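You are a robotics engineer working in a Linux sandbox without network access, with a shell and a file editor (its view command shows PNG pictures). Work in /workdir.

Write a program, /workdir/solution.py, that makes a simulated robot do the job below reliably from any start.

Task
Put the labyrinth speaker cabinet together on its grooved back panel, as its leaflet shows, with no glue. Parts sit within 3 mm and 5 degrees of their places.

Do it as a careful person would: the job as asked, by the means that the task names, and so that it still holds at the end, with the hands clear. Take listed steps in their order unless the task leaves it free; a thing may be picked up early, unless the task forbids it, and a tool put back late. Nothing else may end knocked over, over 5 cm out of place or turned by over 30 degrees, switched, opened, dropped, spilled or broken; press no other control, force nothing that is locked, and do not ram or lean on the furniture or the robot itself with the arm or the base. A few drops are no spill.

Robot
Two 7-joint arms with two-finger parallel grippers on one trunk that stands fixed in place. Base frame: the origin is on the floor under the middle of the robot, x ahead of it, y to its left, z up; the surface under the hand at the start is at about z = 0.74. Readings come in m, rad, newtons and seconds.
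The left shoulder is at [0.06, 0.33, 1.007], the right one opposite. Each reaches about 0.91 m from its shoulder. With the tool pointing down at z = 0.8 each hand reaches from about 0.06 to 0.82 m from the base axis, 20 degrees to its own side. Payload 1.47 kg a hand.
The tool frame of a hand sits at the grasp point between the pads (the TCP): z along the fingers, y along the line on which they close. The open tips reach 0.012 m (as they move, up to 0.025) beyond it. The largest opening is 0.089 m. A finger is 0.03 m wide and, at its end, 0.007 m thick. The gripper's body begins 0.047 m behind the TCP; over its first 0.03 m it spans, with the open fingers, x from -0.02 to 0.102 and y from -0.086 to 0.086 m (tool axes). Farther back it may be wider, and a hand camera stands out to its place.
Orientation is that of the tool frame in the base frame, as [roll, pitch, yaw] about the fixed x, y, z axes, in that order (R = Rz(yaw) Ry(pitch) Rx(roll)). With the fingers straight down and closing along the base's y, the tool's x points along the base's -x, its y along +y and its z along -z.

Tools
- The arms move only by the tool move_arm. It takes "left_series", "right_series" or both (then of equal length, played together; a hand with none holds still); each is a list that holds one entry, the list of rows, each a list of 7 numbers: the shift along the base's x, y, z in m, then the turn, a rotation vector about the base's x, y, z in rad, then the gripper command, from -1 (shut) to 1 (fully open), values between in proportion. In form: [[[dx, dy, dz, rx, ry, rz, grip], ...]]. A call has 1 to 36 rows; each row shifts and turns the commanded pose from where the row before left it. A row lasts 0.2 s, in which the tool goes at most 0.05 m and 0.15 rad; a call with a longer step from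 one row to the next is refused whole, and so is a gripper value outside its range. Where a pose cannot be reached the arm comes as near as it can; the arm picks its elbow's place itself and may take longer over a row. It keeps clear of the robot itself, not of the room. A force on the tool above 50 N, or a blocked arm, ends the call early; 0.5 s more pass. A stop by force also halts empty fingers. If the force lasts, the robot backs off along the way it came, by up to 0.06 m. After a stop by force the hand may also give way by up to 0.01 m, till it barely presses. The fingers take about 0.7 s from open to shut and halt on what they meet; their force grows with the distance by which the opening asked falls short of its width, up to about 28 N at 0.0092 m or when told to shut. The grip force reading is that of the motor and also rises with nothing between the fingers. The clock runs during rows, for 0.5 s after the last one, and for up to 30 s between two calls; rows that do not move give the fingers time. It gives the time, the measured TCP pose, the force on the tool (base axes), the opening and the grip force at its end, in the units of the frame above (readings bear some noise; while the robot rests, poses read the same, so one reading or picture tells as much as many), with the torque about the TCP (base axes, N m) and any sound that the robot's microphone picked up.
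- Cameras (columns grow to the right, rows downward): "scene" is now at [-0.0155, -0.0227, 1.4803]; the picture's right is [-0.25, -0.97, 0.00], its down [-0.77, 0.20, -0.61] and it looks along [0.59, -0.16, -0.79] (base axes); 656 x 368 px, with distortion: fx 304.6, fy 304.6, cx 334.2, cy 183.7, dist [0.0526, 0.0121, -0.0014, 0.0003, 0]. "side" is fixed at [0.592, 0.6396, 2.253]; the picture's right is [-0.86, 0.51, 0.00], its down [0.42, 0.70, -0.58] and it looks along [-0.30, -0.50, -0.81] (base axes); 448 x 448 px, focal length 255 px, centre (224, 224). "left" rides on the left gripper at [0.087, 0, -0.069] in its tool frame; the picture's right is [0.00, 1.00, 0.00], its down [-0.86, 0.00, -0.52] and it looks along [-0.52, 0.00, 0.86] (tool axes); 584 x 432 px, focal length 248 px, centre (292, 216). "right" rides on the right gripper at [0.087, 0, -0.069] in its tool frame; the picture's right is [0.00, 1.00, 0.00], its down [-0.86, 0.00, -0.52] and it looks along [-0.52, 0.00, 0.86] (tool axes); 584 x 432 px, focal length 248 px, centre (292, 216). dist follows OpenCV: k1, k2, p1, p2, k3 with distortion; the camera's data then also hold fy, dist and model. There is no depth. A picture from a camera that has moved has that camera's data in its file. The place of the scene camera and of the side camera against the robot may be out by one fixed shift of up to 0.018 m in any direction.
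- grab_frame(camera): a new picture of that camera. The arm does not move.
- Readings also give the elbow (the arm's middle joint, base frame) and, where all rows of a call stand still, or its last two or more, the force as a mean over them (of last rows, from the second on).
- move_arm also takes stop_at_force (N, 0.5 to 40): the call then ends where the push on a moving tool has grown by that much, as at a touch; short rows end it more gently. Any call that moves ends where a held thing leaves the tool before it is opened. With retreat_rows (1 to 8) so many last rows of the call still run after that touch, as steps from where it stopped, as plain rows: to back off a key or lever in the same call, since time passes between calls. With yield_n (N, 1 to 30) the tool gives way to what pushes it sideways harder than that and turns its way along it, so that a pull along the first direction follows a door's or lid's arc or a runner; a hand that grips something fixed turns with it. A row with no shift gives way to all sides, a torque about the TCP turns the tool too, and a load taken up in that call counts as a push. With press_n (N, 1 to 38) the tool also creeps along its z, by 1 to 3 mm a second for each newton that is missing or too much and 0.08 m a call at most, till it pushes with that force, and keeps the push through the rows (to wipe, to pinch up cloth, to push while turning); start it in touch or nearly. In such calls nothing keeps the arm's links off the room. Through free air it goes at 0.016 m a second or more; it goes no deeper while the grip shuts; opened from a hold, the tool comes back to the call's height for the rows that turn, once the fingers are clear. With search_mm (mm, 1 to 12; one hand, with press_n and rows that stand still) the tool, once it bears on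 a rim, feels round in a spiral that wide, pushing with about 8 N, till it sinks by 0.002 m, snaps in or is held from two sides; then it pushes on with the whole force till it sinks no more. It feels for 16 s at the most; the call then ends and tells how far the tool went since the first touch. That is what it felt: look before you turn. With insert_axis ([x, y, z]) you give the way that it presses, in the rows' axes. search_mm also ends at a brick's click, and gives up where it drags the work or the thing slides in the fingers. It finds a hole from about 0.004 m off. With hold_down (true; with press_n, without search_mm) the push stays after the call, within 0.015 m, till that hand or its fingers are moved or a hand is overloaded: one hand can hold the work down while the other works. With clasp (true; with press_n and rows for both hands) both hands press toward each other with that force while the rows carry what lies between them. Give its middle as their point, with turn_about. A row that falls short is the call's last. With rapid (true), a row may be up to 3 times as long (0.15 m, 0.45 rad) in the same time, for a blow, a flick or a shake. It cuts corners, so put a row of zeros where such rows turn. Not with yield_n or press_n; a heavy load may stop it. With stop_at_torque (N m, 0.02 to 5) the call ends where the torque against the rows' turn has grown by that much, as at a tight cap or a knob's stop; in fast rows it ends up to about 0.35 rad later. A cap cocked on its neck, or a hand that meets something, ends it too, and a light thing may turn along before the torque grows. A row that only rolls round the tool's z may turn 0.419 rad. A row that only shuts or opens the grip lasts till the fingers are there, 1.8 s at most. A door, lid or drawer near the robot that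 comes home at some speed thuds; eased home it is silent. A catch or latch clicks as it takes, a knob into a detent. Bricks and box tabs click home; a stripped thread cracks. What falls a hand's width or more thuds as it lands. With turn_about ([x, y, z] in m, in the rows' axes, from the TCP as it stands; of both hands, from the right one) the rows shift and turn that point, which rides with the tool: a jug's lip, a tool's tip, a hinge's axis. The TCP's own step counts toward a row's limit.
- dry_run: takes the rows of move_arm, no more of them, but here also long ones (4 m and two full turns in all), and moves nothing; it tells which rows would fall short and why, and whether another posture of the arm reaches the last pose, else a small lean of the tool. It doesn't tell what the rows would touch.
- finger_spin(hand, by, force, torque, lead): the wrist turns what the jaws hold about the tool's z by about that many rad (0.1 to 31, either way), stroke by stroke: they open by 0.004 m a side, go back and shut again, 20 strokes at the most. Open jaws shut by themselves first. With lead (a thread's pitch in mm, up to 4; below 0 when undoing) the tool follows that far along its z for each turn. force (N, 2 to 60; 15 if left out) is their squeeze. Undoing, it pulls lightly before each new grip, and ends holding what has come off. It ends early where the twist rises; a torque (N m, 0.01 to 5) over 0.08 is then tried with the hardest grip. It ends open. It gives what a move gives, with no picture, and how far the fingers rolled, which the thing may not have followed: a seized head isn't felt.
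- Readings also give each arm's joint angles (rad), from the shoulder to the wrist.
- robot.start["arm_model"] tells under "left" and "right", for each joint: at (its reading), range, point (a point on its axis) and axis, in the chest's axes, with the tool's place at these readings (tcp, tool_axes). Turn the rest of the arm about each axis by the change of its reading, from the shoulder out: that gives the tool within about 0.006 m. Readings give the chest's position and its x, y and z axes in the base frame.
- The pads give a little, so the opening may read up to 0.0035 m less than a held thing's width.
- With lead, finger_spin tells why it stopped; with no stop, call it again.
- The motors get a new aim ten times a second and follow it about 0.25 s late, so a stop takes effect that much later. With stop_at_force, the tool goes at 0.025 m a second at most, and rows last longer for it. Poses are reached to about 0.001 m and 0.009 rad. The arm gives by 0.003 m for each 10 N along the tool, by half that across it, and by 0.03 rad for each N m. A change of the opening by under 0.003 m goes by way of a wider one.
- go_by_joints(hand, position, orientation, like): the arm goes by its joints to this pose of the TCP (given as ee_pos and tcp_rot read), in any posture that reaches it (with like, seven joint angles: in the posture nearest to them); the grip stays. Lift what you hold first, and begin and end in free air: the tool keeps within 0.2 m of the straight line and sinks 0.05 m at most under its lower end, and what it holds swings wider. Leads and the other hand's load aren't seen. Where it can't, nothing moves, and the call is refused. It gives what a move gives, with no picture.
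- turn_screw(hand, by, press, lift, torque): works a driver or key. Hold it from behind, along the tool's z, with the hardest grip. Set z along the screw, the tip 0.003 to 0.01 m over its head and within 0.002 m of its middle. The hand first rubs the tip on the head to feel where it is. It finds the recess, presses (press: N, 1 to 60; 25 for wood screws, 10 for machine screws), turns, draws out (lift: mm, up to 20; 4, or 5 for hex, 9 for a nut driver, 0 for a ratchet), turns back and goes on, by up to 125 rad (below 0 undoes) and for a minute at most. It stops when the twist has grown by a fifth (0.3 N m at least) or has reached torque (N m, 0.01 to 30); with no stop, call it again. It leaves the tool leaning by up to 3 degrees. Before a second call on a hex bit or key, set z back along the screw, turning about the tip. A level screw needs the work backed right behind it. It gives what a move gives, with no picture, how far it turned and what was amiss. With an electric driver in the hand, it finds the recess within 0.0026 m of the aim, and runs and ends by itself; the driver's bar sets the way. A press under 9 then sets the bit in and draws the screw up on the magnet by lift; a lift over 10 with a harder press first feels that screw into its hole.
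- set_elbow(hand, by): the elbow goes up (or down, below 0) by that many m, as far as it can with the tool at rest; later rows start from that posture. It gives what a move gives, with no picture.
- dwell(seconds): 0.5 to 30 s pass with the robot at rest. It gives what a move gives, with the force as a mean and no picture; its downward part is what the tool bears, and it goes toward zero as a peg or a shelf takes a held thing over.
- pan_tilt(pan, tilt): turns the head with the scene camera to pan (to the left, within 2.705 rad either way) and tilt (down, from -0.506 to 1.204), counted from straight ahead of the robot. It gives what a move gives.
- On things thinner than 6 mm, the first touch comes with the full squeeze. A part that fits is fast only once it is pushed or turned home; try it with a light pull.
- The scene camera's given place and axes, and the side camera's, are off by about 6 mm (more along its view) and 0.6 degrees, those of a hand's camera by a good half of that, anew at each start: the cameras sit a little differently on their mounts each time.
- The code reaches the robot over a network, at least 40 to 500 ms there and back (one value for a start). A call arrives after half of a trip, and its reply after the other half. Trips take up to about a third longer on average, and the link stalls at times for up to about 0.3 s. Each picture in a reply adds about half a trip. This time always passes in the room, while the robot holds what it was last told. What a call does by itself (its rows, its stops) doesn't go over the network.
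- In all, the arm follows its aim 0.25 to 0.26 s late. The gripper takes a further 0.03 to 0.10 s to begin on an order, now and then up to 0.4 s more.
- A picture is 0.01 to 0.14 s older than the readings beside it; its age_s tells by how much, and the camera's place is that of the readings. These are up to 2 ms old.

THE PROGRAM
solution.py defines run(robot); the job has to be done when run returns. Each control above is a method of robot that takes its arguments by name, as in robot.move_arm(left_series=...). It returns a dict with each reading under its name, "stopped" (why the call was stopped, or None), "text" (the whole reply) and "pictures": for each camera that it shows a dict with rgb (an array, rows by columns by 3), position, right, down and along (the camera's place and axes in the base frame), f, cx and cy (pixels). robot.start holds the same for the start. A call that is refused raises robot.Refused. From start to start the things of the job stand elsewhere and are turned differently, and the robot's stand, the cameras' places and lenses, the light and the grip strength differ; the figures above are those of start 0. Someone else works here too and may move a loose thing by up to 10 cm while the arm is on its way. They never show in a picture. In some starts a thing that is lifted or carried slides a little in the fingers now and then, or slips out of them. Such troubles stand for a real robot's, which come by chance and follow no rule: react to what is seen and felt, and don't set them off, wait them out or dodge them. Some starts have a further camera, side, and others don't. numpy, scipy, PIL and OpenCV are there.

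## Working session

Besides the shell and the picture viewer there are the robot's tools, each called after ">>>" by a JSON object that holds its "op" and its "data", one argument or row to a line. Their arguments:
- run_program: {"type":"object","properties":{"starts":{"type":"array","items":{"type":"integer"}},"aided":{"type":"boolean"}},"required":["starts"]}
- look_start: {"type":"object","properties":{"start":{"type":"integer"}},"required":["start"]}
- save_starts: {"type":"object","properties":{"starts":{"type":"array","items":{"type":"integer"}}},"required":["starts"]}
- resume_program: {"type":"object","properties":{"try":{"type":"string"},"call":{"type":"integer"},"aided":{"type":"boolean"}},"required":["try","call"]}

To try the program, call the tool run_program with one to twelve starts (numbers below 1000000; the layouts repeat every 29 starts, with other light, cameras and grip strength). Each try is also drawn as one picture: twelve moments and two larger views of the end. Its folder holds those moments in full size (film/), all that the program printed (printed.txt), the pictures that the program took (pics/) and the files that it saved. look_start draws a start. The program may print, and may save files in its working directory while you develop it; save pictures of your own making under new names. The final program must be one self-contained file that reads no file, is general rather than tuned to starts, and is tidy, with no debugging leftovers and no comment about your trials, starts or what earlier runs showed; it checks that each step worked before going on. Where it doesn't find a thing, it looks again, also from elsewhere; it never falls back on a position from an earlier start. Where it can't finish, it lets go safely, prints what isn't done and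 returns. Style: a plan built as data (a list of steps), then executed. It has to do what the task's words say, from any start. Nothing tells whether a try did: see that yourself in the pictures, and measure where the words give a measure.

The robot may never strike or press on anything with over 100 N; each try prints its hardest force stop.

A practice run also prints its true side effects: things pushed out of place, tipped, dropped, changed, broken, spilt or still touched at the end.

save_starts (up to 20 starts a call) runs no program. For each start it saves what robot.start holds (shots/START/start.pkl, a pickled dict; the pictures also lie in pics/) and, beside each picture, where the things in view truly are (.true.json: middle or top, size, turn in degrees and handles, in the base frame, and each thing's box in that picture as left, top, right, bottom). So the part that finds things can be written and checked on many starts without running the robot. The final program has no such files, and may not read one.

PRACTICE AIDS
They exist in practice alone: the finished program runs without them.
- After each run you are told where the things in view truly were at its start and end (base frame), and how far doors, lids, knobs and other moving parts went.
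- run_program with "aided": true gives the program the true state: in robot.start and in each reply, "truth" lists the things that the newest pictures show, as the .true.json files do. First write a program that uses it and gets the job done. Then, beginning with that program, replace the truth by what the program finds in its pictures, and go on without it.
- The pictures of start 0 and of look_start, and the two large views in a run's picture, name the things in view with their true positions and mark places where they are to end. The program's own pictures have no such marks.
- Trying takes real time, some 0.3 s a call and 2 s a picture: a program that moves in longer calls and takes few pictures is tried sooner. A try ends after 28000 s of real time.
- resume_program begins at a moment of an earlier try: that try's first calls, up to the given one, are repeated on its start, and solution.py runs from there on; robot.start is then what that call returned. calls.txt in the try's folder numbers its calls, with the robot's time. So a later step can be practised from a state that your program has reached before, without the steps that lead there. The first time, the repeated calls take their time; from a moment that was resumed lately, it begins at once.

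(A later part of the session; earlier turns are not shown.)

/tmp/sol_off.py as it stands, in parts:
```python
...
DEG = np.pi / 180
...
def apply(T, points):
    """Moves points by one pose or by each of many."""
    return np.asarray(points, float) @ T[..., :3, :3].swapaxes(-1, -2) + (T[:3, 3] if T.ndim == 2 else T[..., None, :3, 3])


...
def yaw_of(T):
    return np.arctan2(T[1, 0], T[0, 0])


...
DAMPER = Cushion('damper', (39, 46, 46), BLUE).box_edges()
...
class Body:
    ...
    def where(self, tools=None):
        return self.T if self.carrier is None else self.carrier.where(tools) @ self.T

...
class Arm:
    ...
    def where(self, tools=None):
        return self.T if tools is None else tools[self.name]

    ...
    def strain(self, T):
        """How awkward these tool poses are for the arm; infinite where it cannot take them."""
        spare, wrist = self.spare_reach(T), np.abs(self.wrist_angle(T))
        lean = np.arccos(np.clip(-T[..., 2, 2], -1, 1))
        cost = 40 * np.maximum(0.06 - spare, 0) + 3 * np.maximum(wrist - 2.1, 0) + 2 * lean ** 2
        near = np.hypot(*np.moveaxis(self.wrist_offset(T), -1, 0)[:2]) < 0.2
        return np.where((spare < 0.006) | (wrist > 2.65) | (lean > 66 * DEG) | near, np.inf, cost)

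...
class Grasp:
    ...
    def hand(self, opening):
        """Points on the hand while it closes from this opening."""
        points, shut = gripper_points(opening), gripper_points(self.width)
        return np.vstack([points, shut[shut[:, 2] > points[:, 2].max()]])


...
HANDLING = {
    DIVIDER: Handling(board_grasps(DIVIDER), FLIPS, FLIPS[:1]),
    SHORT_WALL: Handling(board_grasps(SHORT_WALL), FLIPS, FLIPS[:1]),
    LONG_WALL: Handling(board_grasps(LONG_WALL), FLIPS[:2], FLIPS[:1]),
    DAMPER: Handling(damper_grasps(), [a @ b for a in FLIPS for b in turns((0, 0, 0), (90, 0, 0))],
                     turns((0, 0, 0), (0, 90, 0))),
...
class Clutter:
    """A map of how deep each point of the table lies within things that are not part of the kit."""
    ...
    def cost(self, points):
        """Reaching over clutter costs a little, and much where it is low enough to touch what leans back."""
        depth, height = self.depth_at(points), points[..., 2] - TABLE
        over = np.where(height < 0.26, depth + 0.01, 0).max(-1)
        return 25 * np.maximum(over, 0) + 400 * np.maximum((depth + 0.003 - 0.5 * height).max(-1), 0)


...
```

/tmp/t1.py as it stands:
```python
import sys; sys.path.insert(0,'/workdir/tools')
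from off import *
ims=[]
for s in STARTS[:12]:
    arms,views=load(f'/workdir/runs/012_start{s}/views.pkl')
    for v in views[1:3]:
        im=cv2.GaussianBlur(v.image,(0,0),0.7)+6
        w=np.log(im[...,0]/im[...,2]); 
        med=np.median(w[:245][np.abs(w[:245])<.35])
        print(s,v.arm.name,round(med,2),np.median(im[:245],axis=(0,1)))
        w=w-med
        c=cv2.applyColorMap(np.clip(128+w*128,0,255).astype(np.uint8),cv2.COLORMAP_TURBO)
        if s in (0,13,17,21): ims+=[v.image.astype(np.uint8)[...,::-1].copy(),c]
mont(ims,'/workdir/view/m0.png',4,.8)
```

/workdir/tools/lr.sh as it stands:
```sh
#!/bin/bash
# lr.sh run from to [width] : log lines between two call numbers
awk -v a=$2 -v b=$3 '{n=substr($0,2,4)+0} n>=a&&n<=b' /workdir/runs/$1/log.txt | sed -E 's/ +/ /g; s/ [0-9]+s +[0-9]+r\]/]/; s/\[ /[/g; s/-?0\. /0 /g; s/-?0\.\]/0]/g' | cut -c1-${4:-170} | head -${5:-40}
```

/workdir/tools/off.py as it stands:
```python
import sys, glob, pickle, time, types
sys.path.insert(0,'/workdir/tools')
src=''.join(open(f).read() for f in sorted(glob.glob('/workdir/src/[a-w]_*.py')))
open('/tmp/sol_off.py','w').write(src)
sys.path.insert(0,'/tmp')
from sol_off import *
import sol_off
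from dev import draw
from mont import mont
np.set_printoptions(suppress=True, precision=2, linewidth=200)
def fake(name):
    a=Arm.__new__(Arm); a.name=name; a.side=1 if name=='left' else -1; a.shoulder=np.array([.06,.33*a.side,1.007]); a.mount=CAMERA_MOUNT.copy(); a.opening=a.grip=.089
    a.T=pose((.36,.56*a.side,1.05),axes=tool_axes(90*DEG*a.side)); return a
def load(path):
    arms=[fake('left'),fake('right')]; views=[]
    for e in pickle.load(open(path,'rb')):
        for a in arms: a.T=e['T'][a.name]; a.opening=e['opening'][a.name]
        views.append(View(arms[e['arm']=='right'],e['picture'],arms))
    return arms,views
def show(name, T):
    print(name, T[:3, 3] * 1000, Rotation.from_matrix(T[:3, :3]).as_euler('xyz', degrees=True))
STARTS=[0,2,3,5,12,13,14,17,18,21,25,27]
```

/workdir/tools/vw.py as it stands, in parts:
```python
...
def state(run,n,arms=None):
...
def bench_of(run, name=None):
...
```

```bash
cd /workdir && tools/lr.sh 031_start52 446 512 170 60 | grep -v "fit back"
```

```text
[447] go_by_joints left {} [644.9 233.7 980.1] [-179.9 -0.2 81.7] F [0.6 0.1 0.6] op 29.5 [] [0 0.4 0.3 1.4 -0.1 1.3 1.7]
[449] fit rack v[80] r5 sup 0.90/618 moved [-0.1 0.2 0 ] [0 0 0] -> [565.3 245.6 750 ] [0 0 -98.4]
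[449] fit long wall v[80] r5 sup 1.00/191 moved [-0.1 0 0 ] [0 0 0] 
[453] holds 12.1 F [0.1 0.2 0.2] q [0 0.6 0.2 1.7 -0.2 0.9 1.7]
[454] move enter 0 value 0.0
[457] hold long wall v[81] moved [-0.2 0 0 ] [0 -0.2 0 ] sup 1.00
[461] hold long wall v[82] moved [0 0 0] [0 0.1 0 ] sup 1.00
[473] move_arm left {'press_n': 4} [0.3 0 2.3] [-0.1 0.5 0.1] F [-1. 2.5 3. ] op 12.1 [] 
[474] move_arm left {'press_n': 9} [0.1 0.1 2.2] [-0.2 0.4 0.1] F [-2.5 4.9 7.5] op 12.1 [] 
[477] hold long wall v[83] moved [0 0.1 0 ] [0 0.1 0 ] sup 1.00
[486] move_arm left {'press_n': 4} [-0.9 -0.3 2.7] [0.1 0.4 -0.1] F [-0.8 1.5 2.9] op 12.1 [] 
[487] move_arm left {'press_n': 9} [-1.4 -0.2 2.4] [-0.1 0.3 0 ] F [-0.9 2.8 7.5] op 12.1 [] 
[490] hold long wall v[84] moved [0.2 0 0 ] [0 1.4 0 ] sup 1.00
[501] move_arm left {'stop_at_force': 1.5} [-2.5 4.8 3.9] [-12.2 1.1 -0.1] F [0.5 0.1 -0.3] op 12.1 ['stopped in row 3 (left hand): the force on the tool changed by as mu
[502] move_arm left {'press_n': 4} [-1.3 -0.5 2.3] [0.1 -0.1 -0.1] F [-0.2 0.7 3. ] op 12.1 [] 
[503] move_arm left {'press_n': 9} [-1.7 -0.4 2.2] [0 -0.2 0 ] F [-1.4 2.6 7.8] op 12.1 [] 
[503] leave [-1.7 -0.4 2.2] [0 -0.2 0 ] q [0.3 0.8 0.7 1.5 -0.6 1. 0.2]
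[510] fit long wall v[85, 86] r4 sup 0.67/425 moved [2. 0 0.6] [0 0 0] 
[510] fit long wall v[85, 86] r4 sup 0.54/428 moved [1.5 -0.1 0 ] [0 -0.4 0 ] 
[510] fit long wall v[85, 86] r4 sup 0.97/438 moved [2.2 -0.1 0 ] [0.1 0 0 ] 
[510] fit long wall v[85, 86] r4 sup 0.65/441 moved [1.9 -0.3 -1.7] [0.1 -0.7 0.1] 
[510] fit long wall v[85, 86] r5 sup 0.97/438 moved [0 0 0] [0 0 0] 
[510] SEATED [-2.2 0.1 3. ] [-0.1 1.5 0 ]
[510] RECOVER Trouble the long wall does not sit in its place
```

```bash
cd /workdir && tools/lr.sh 031_start50 228 285 230 60 | grep -v "fit back\|fit divi"
```

```text
[231] fit damper v[47, 48] r5 sup 1.00/73 moved [-0.2 0.5 0 ] [0 0 -0.1] 
[231] SEATED [-0.2 0.5 0 ] [0 0 -0.1]
[231] STEP second damper
[231] pick damper right at [898.5 -255.3 763. ] [0 0 5.3] grasp [4.7 0 12.7] [180 -45. 180] spare 0.03 wrist 0.09
[234] fit damper v[49] r5 sup 0.84/74 moved [-0.1 -0.6 0 ] [0 0 0.1] -> [898.5 -255.9 763. ] [0 0 -174.6]
[236] move_arm right {'stop_at_force': 6} [884.2 -257.7 784.6] [-179.7 -44.9 5.2] F [-0.9 0 0.4] op 62.2 ['stopped in row 8 (right hand): the force on the tool changed by as muc'] 
[238] RECOVER Trouble the damper does not come between the fingers
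[249] audit [50, 51, 52] bac0.99/562 baf1.00/1155 div0.91/46 dow0.88/864 dow0.81/111 dow0.76/111 dow0.80/111 dow0.74/111 dam1.00/23 dam0.78/148 div0.94/17
[249] STEP second damper
[249] pick damper right at [898.8 -255.7 763. ] [0 0 -174.6] grasp [5.7 0 11.3] [180 -60 180] spare 0.039 wrist 0.09
[252] fit damper v[53] r5 sup 0.82/74 moved [-0.2 -0.4 0 ] [0 0 0.9] -> [898.6 -256. 763. ] [0 0 -173.7]
[254] move_arm right {'stop_at_force': 6} [891.7 -256. 775.4] [179.4 -60.1 6.6] F [0.4 0 0 ] op 62.1 ['stopped in row 10 (right hand): the force on the tool changed by as mu'] 
[256] RECOVER Trouble the damper does not come between the fingers
[263] go_by_joints right {} [666.9 -270 980.8] [-180 0 20.4] F [-0.5 -0.2 -0.3] op 89.2 [] [0.1 0.5 0.1 1.4 0 1.3 -0.2]
[268] audit [54, 55, 56] bac0.99/557 baf1.00/1154 div0.96/45 dow0.93/862 dow0.99/111 dow0.93/111 dow0.94/111 dow0.81/111 dam1.00/20 dam0.84/148 div0.94/17
[268] STEP second damper
[268] pick damper right at [898.4 -255.5 763. ] [0 0 -174.2] grasp [4.7 0 12.7] [180 -45. 180] spare 0.03 wrist 0.08
[271] fit damper v[57] r5 sup 0.95/74 moved [0 -0.7 0 ] [0 0 0] -> [898.4 -256.2 763. ] [0 0 -174.2]
[273] move_arm right {'stop_at_force': 6} [891.1 -256.7 778.5] [180 -44.8 6.2] F [-0.4 0.3 0.1] op 62.1 ['stopped in row 10 (right hand): the force on the tool changed by as mu'] 
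[275] RECOVER Trouble the damper does not come between the fingers
```

```bash
cd /workdir && tools/lr.sh 031_start50 285 300 230 20 | grep -v "fit back\|fit divi"; python3 - <<'E'
import sys; sys.path.insert(0,'tools')
from vw import *
v,B,arms=state('031_start50',49)
for b in B:
    if not b.carrier: print(b.shape.name,(b.where()[:3,3]*1e3).round(),round(yaw_of(b.where())/DEG))
E
python3 tools/vw.py 031_start50 49r 53r 50 51; ls runs/031_start50/ runs/031_start50/film
```

```text
[286] audit [58, 59, 60] bac0.99/549 baf1.00/1168 div0.98/41 dow0.88/857 dow0.98/111 dow0.84/111 dow0.75/111 dow0.59/111 dam1.00/17 dam0.81/148 div0.94/17
[286] STEP second damper
[286] pick damper right at [898.8 -255.7 763. ] [0 0 -174.6] grasp [5.7 0 11.3] [180 -60 180] spare 0.039 wrist 0.09
[289] fit damper v[61] r5 sup 0.88/74 moved [-0.2 -0.1 0 ] [0 0 0.2] -> [898.6 -255.8 763. ] [0 0 -174.5]
[293] holds 46.1 F [0.1 0 0.2] q [0.2 1.4 -0.4 1. -0.7 -0.3 1. ]
[293] (drop due after 4.6s of carrying)
[294] move set down [390 -210 763.] [0 0 60] value 9.3
[297] DROPPED damper [451.7 -219.7 853.9] [0.9 4.4 48.9] in panel [-237. 75.1 106.4]
[297] RECOVER Astray the damper has left the fingers
[297] LOSE damper [451.7 -219.7 853.9] [0.9 4.4 48.9]
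[299] go_by_joints right {} [436.3 -187.4 979.9] [180 -13.1 -64.2] F [-0.2 0.7 0.4] op 88.9 [] [0.4 -0.2 0.1 2.3 -0.2 1.1 1.7]
back panel [455.  29. 748.] 107
baffle [ 536. -355.  774.] -112
baffle rest [ 538. -350.  754.] -112
rack [624. 230. 750.] -93
dowel block [ 723. -263.  750.] 91
damper [ 899. -255.  763.] -175
runs/031_start50/:
calls.txt
film
film.png
giveup_2868_10.pkl
giveup_3304_9.pkl
log.txt
pics
printed.txt
solution.py
state_0055_0.pkl
state_0086_1.pkl
state_0128_1.pkl
state_0170_2.pkl
state_0201_3.pkl
state_0231_4.pkl
state_0249_4.pkl
state_0268_4.pkl
state_0286_4.pkl
state_0307_4.pkl
state_0333_5.pkl
state_0363_6.pkl
state_0390_7.pkl
state_0425_8.pkl
state_0453_9.pkl
state_0492_9.pkl
state_0549_10.pkl
state_0578_10.pkl
state_0635_11.pkl
state_0667_11.pkl
state_0717_12.pkl
state_0837_12.pkl
state_1136_7.pkl
state_1374_7.pkl
state_1639_7.pkl
state_1886_7.pkl
state_2120_7.pkl
state_2620_1.pkl
state_2672_1.pkl
state_2705_1.pkl
state_2726_3.pkl
state_2763_7.pkl
state_2814_9.pkl
state_2868_10.pkl
state_2870_9.pkl
state_2924_5.pkl
state_2953_7.pkl
state_2976_7.pkl
state_3053_5.pkl
state_3122_5.pkl
state_3155_7.pkl
state_3184_9.pkl
state_3209_9.pkl
state_3230_9.pkl
state_3251_9.pkl
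state_3270_9.pkl
state_3304_9.pkl
state_3306_12.pkl
state_3306_14.pkl
v

runs/031_start50/film:
00_0s.png
01_79s.png
02_276s.png
03_539s.png
04_922s.png
05_1400s.png
06_1913s.png
07_2900s.png
08_3398s.png
09_3974s.png
10_4919s.png
11_5480s.png
```

View /workdir/view/m0.png

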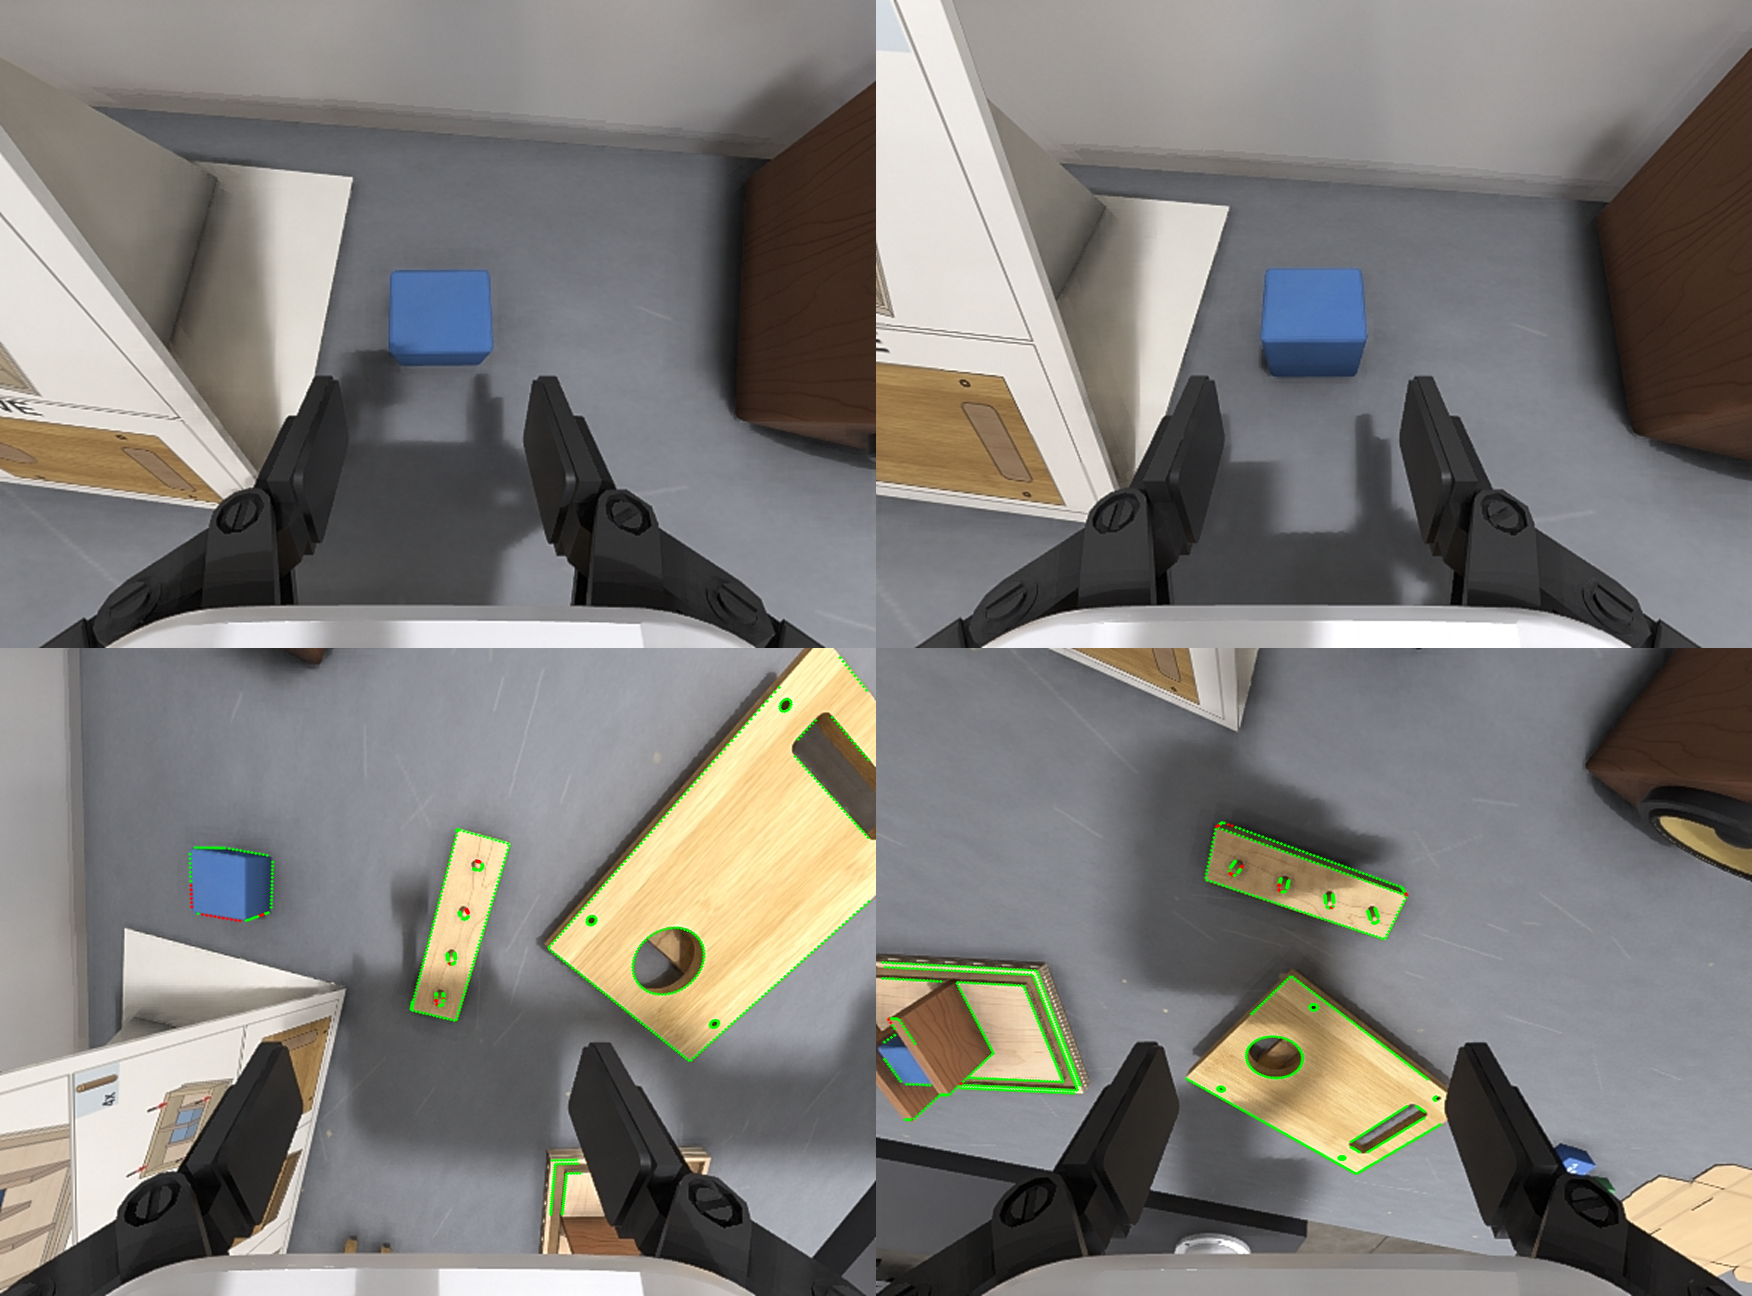

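```bash
cd /workdir && ls shots | head -80 | tr '\n' ' '; ls shots/108 shots/108/pics; python3 - <<'E'
import json,glob
d=json.load(open(glob.glob('/workdir/shots/108/**/*scene*.true.json',recursive=True)[0]))
ts=d['things'] if isinstance(d,dict) else d
for t in ts: print({k:v for k,v in t.items() if k not in('box',)})
E
python3 - <<'E'
import pickle,numpy as np
d=pickle.load(open('/workdir/runs/031_start50/state_0055_0.pkl','rb'))
for n,T,c in d['bodies']:
    if c is None: print(n,(T[:3,3]*1e3).round())
E
```

```text
0 1 10 100 101 102 103 104 105 106 107 108 109 11 110 111 112 113 114 115 116 117 118 119 12 120 121 122 123 124 125 126 127 128 129 13 130 131 132 133 134 135 136 137 138 139 14 15 16 17 18 19 2 20 21 22 23 24 25 26 27 28 3 4 5 6 7 8 9 shots/108:
pics
start.pkl

shots/108/pics:
000_left.json
000_left.png
000_left.true.json
000_right.json
000_right.png
000_right.true.json
000_scene.json
000_scene.png
000_scene.true.json
000_side.json
000_side.png
000_side.true.json
{'name': 'grooved back panel', 'centre': [0.456, 0.026, 0.747], 'size': [0.24, 0.16, 0.015], 'yaw': 107.0, 'tilt': 0, 'foot_top_z': [0.74, 0.755]}
{'name': 'long wall', 'centre': [0.743, 0.225, 0.778], 'size': [0.23, 0.012, 0.06], 'yaw': -93.0, 'tilt': 0, 'foot_top_z': [0.748, 0.808]}
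{'name': 'long wall', 'centre': [0.703, 0.227, 0.778], 'size': [0.23, 0.012, 0.06], 'yaw': -93.0, 'tilt': 0, 'foot_top_z': [0.748, 0.808]}
{'name': 'short wall', 'centre': [0.663, 0.228, 0.778], 'size': [0.125, 0.012, 0.06], 'yaw': -93.0, 'tilt': 0, 'foot_top_z': [0.748, 0.808]}
{'name': 'short wall', 'centre': [0.623, 0.23, 0.778], 'size': [0.125, 0.012, 0.06], 'yaw': -93.0, 'tilt': 0, 'foot_top_z': [0.748, 0.808]}
{'name': 'walnut divider', 'centre': [0.583, 0.232, 0.778], 'size': [0.088, 0.009, 0.06], 'yaw': -93.0, 'tilt': 0, 'foot_top_z': [0.748, 0.808]}
{'name': 'walnut divider', 'centre': [0.543, 0.234, 0.778], 'size': [0.088, 0.009, 0.06], 'yaw': -93.0, 'tilt': 0, 'foot_top_z': [0.748, 0.808]}
{'name': 'walnut divider', 'centre': [0.504, 0.236, 0.778], 'size': [0.088, 0.009, 0.06], 'yaw': -93.0, 'tilt': 0, 'foot_top_z': [0.748, 0.808]}
{'name': 'foam damper', 'centre': [0.649, -0.151, 0.763], 'size': [0.039, 0.046, 0.046], 'yaw': -171.0, 'tilt': 0, 'foot_top_z': [0.74, 0.786]}
{'name': 'foam damper', 'centre': [0.898, -0.256, 0.763], 'size': [0.039, 0.046, 0.046], 'yaw': 6.0, 'tilt': 0, 'foot_top_z': [0.74, 0.786]}
{'name': 'short dowel', 'centre': [0.722, -0.21, 0.764], 'size': [0.006, 0.006, 0.03], 'yaw': -89.0, 'tilt': 0, 'foot_top_z': [0.749, 0.779]}
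{'name': 'short dowel', 'centre': [0.723, -0.246, 0.764], 'size': [0.006, 0.006, 0.03], 'yaw': -89.0, 'tilt': 0, 'foot_top_z': [0.749, 0.779]}
{'name': 'short dowel', 'centre': [0.723, -0.282, 0.764], 'size': [0.006, 0.006, 0.03], 'yaw': -89.0, 'tilt': 0, 'foot_top_z': [0.749, 0.779]}
{'name': 'short dowel', 'centre': [0.724, -0.318, 0.764], 'size': [0.006, 0.006, 0.03], 'yaw': -89.0, 'tilt': 0, 'foot_top_z': [0.749, 0.779]}
{'name': 'bamboo baffle', 'centre': [0.536, -0.356, 0.774], 'size': [0.24, 0.16, 0.012], 'yaw': -112.0, 'tilt': 0, 'foot_top_z': [0.768, 0.78]}
{'name': 'yellow capacitor', 'centre': [0.36, -0.705, 0.75], 'size': [0.046, 0.032, 0.021], 'yaw': -6.0, 'tilt': 0, 'foot_top_z': [0.74, 0.761]}
back panel [456.  26. 747.]
baffle [ 536. -355.  774.]
baffle rest [ 538. -350.  754.]
rack [624. 231. 750.]
dowel block [ 723. -263.  750.]
damper [ 649. -150.  763.]
damper [ 899. -255.  763.]
```

```bash
cd /workdir && grep -l "damper does not come" runs/*/log.txt | tr '\n' ' '; echo; ls runs | grep -E "start(21|50)$" | tr '\n' ' '; python3 - <<'E'
import json,glob
for s in range(29):
    ds=[]
    for f in glob.glob(f'/workdir/shots/{s}/pics/*.true.json'):
        d=json.load(open(f)); ts=d['things'] if isinstance(d,dict) else d
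        ds+=[(round(t['centre'][0],3),round(t['centre'][1],3),t['yaw']) for t in ts if 'damper' in t['name']]
    print(s,[d for d in sorted(set(ds)) if d[0]>0.74],end='; ')
E
python3 - <<'E'
import cv2,numpy as np
a=cv2.imread('/workdir/shots/108/pics/000_scene.png');b=cv2.imread('/workdir/shots/108/pics/000_side.png')
a=cv2.resize(a,None,fx=1.8,fy=1.8);b=cv2.resize(b,(a.shape[0],a.shape[0]))
cv2.imwrite('/workdir/view/z.png',np.hstack([a,b]))
E
```

```text
runs/031_start50/log.txt 
011_start21 012_start21 031_start50 0 []; 1 []; 2 [(0.751, -0.064, -151.0)]; 3 []; 4 []; 5 [(0.789, 0.02, -57.0)]; 6 []; 7 []; 8 [(0.743, 0.101, -87.0)]; 9 []; 10 []; 11 [(0.764, 0.023, -20.0)]; 12 []; 13 [(0.775, 0.163, 175.0)]; 14 []; 15 []; 16 [(0.747, 0.101, 170.0), (0.758, -0.017, 9.0)]; 17 [(0.763, -0.302, -156.0), (0.837, 0.343, 70.0)]; 18 [(0.752, -0.417, -87.0)]; 19 []; 20 []; 21 [(0.898, -0.256, 6.0)]; 22 []; 23 []; 24 [(0.764, -0.055, 48.0)]; 25 [(0.861, 0.233, -112.0)]; 26 []; 27 [(0.895, 0.173, -135.0)]; 28 []; 
```

View /workdir/view/z.png

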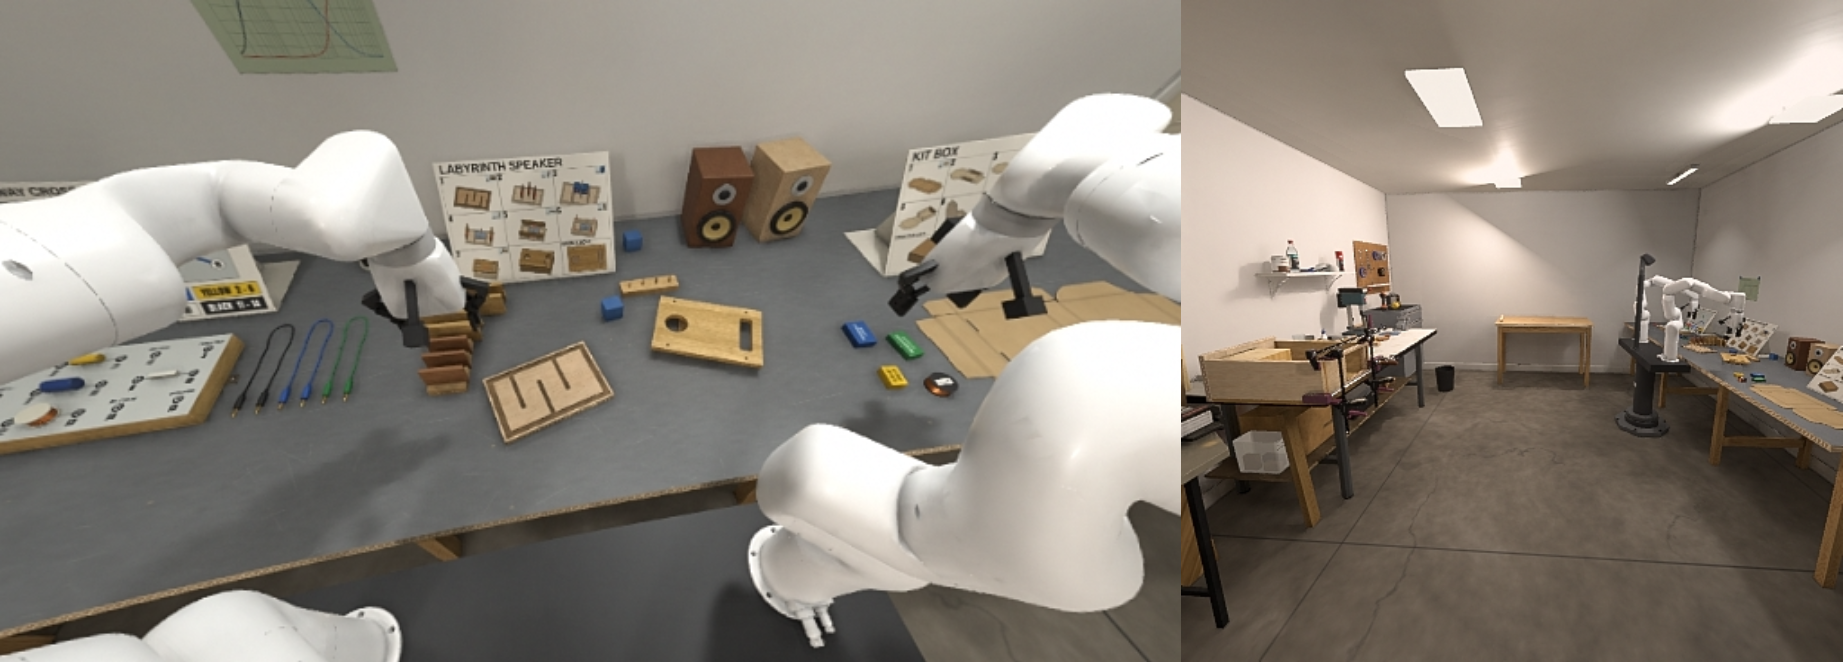

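```bash
cd /workdir && grep -h -A6 "pick damper.*\[ *89" runs/012_start21/log.txt | cut -c1-200 | head -8; python3 - <<'E'
import sys; sys.path.insert(0,'tools')
from vw import *
b=bench_of('031_start50','state_0231_4.pkl')
d=b.clutter.depth
im=np.dstack([(d>0)*255,(d>-0.02)*120,(d>-0.04)*60]).astype(np.uint8)
S=5
im=cv2.resize(im,None,fx=S,fy=S,interpolation=0)
def px(p): return tuple(((np.array(p[:2])-Clutter.origin)/Clutter.cell*S)[::-1].astype(int).tolist())
for x in b.bodies:
    c=apply(x.where(),x.shape.corners)
    cv2.polylines(im,[cv2.convexHull(np.array([px(p) for p in c]))],True,(0,255,0))
part=[x for x in b.bodies if x.shape is DAMPER and not x.carrier][0]
for g in HANDLING[DAMPER].grasps:
    if g.fitting and abs(g.cost-0.75)<0.01:
        for s in HANDLING[DAMPER].symmetries:
            T=part.T@s@g.T
            if np.isfinite(b.arms[1].strain(T)) and T[2,0]>0:
                P=apply(T,g.hand(g.opening))
                for p in P: cv2.circle(im,px(p),1,(0,0,255),-1)
                print(T[:3,3],b.clutter.cost(P), P[:,1].max())
cv2.imwrite('view/z.png',im[::-1,::-1][100:])
E
```

```text
[ 0.89 -0.26  0.78] 0.6081249713897705 -0.17797761541293775
[ 0.89 -0.26  0.78] 0.6081249713897705 -0.17797761541293777grep: runs/012_start21/log.txt: No such file or directory
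```

View /workdir/view/z.png

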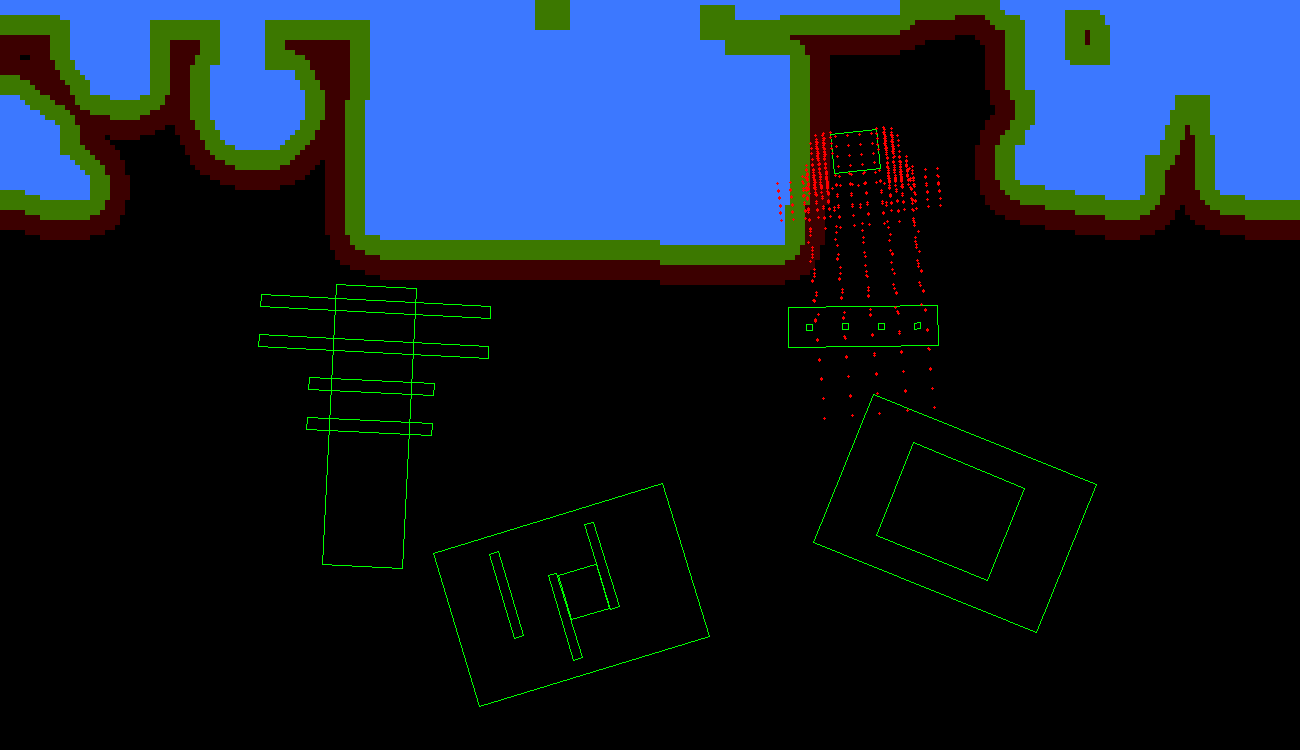

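```bash
cd /workdir && for f in runs/02[0-9]_*/log.txt runs/03*/log.txt; do awk '/STEP baffle/{g=1} g&&/audit/{print; g=0}' $f | head -1; done | grep -oE "(bac|div|dam|sho|lon)[0-9.]+/[0-9]+" | python3 -c "
import sys,collections
d=collections.defaultdict(list)
for l in sys.stdin:
    s,c=l[3:].split('/'); d[l[:3]].append((float(s),int(c)))
for k,v in d.items(): print(k,len(v),sorted(v)[:14])
"; cat exp/fall2.py; cat exp/t1.py
```

```text
bac 12 [(0.77, 3457), (0.77, 3541), (0.83, 3756), (0.84, 3608), (0.84, 3651), (0.84, 3747), (0.84, 3804), (0.85, 3600), (0.85, 3693), (0.86, 3704), (0.86, 3704), (0.88, 3588)]
div 36 [(0.55, 262), (0.64, 256), (0.68, 292), (0.8, 290), (0.82, 218), (0.82, 241), (0.82, 297), (0.82, 298), (0.84, 197), (0.84, 231), (0.84, 293), (0.85, 261), (0.85, 279), (0.85, 306)]
sho 24 [(0.8, 342), (0.83, 342), (0.84, 366), (0.84, 378), (0.85, 396), (0.86, 378), (0.87, 378), (0.87, 396), (0.88, 350), (0.88, 368), (0.88, 378), (0.88, 378), (0.88, 378), (0.88, 380)]
lon 24 [(0.86, 456), (0.95, 534), (0.96, 509), (0.96, 535), (0.97, 512), (0.97, 528), (0.97, 528), (0.98, 431), (0.98, 497), (0.98, 498), (0.98, 503), (0.98, 527), (0.98, 531), (0.99, 491)]
dam 24 [(0.45, 192), (0.7, 155), (0.72, 158), (0.74, 146), (0.74, 157), (0.76, 138), (0.77, 113), (0.78, 148), (0.79, 133), (0.8, 139), (0.8, 159), (0.81, 170), (0.82, 87), (0.85, 133)]
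import sys; sys.path.insert(0,'/workdir/tools')
from vw import *
def setup(run,ns):
    b=bench_of(run); v0,B,arms=state(run,ns[0]); b.arms=arms; b.bodies=B; b.panel=next(x for x in B if x.shape is PANEL)
    return b,[v0]+[state(run,n,arms)[0] for n in ns[1:]]
if __name__=='__main__':
    b,views=setup('025_start40',[50,51,52]); c=np.array([.4803,-.0406,.8174])
    T=pose(c,axes=Rotation.from_euler('xyz',[-89,-26.4,33.5],degrees=True).as_matrix())
    part=Body(DAMPER,pose((.4842,-.0385,.778),34.2*DEG)); area=c[:2]+np.array([[-.13],[.13]])
    ss=[Sight(v,b.bodies) for v in views]
    print('true rate',rate(DAMPER,T[None],ss,.002),[s.colour_votes(DAMPER,T[None]).ravel() for s in ss], fit(Body(DAMPER,T),views,b.bodies,FREE,(3,2,1.5)))
    t=time.time()
    for poses,scores in b.guesses(part,views,area): print([(P[:3,3].round(3).tolist(),round(float(s),2)) for P,s in zip(poses[:4],scores)], time.time()-t)
    print(b.search_fallen(part,views,area) is not None); show('p',part.T)
    mont([draw(v,[Body(DAMPER,T)],scale=2)[100:600,350:850] for v in views],'/workdir/view/m0.png',3)
import sys; sys.path.insert(0,'/workdir/exp')
from fall2 import *
for run,ns in (('030_start47',(99,100)),('030_start46',(135,136)),('030_start47',(108,109)),('030_start47',(130,131))):
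    b,views=setup(run,ns); p=next(x for x in b.bodies if x.in_hand()); p.carrier.grasp=Grasp(inverse(p.T),0,0,0,0,0); T=p.T.copy()
    try: b.check_hold(p,views)
    except Trouble as t: print(t)
    print(gap(T,p.T)[0]*1e3,gap(T,p.T)[1]/DEG,fit(replace(p),views,[x for x in b.bodies if x is not p],IN_HAND*1e-3,(1.5,)))
for ns in ((47,48,49),(50,51,52)):
    b,views=setup('030_start46',ns); part=Body(DAMPER,pose((.6103,-.0152,.778),-179.7*DEG)); area=part.T[:2,3]+np.array([[-.13],[.13]])
    print(b.search_fallen(part,views,area) is not None); show('p',part.T)
```

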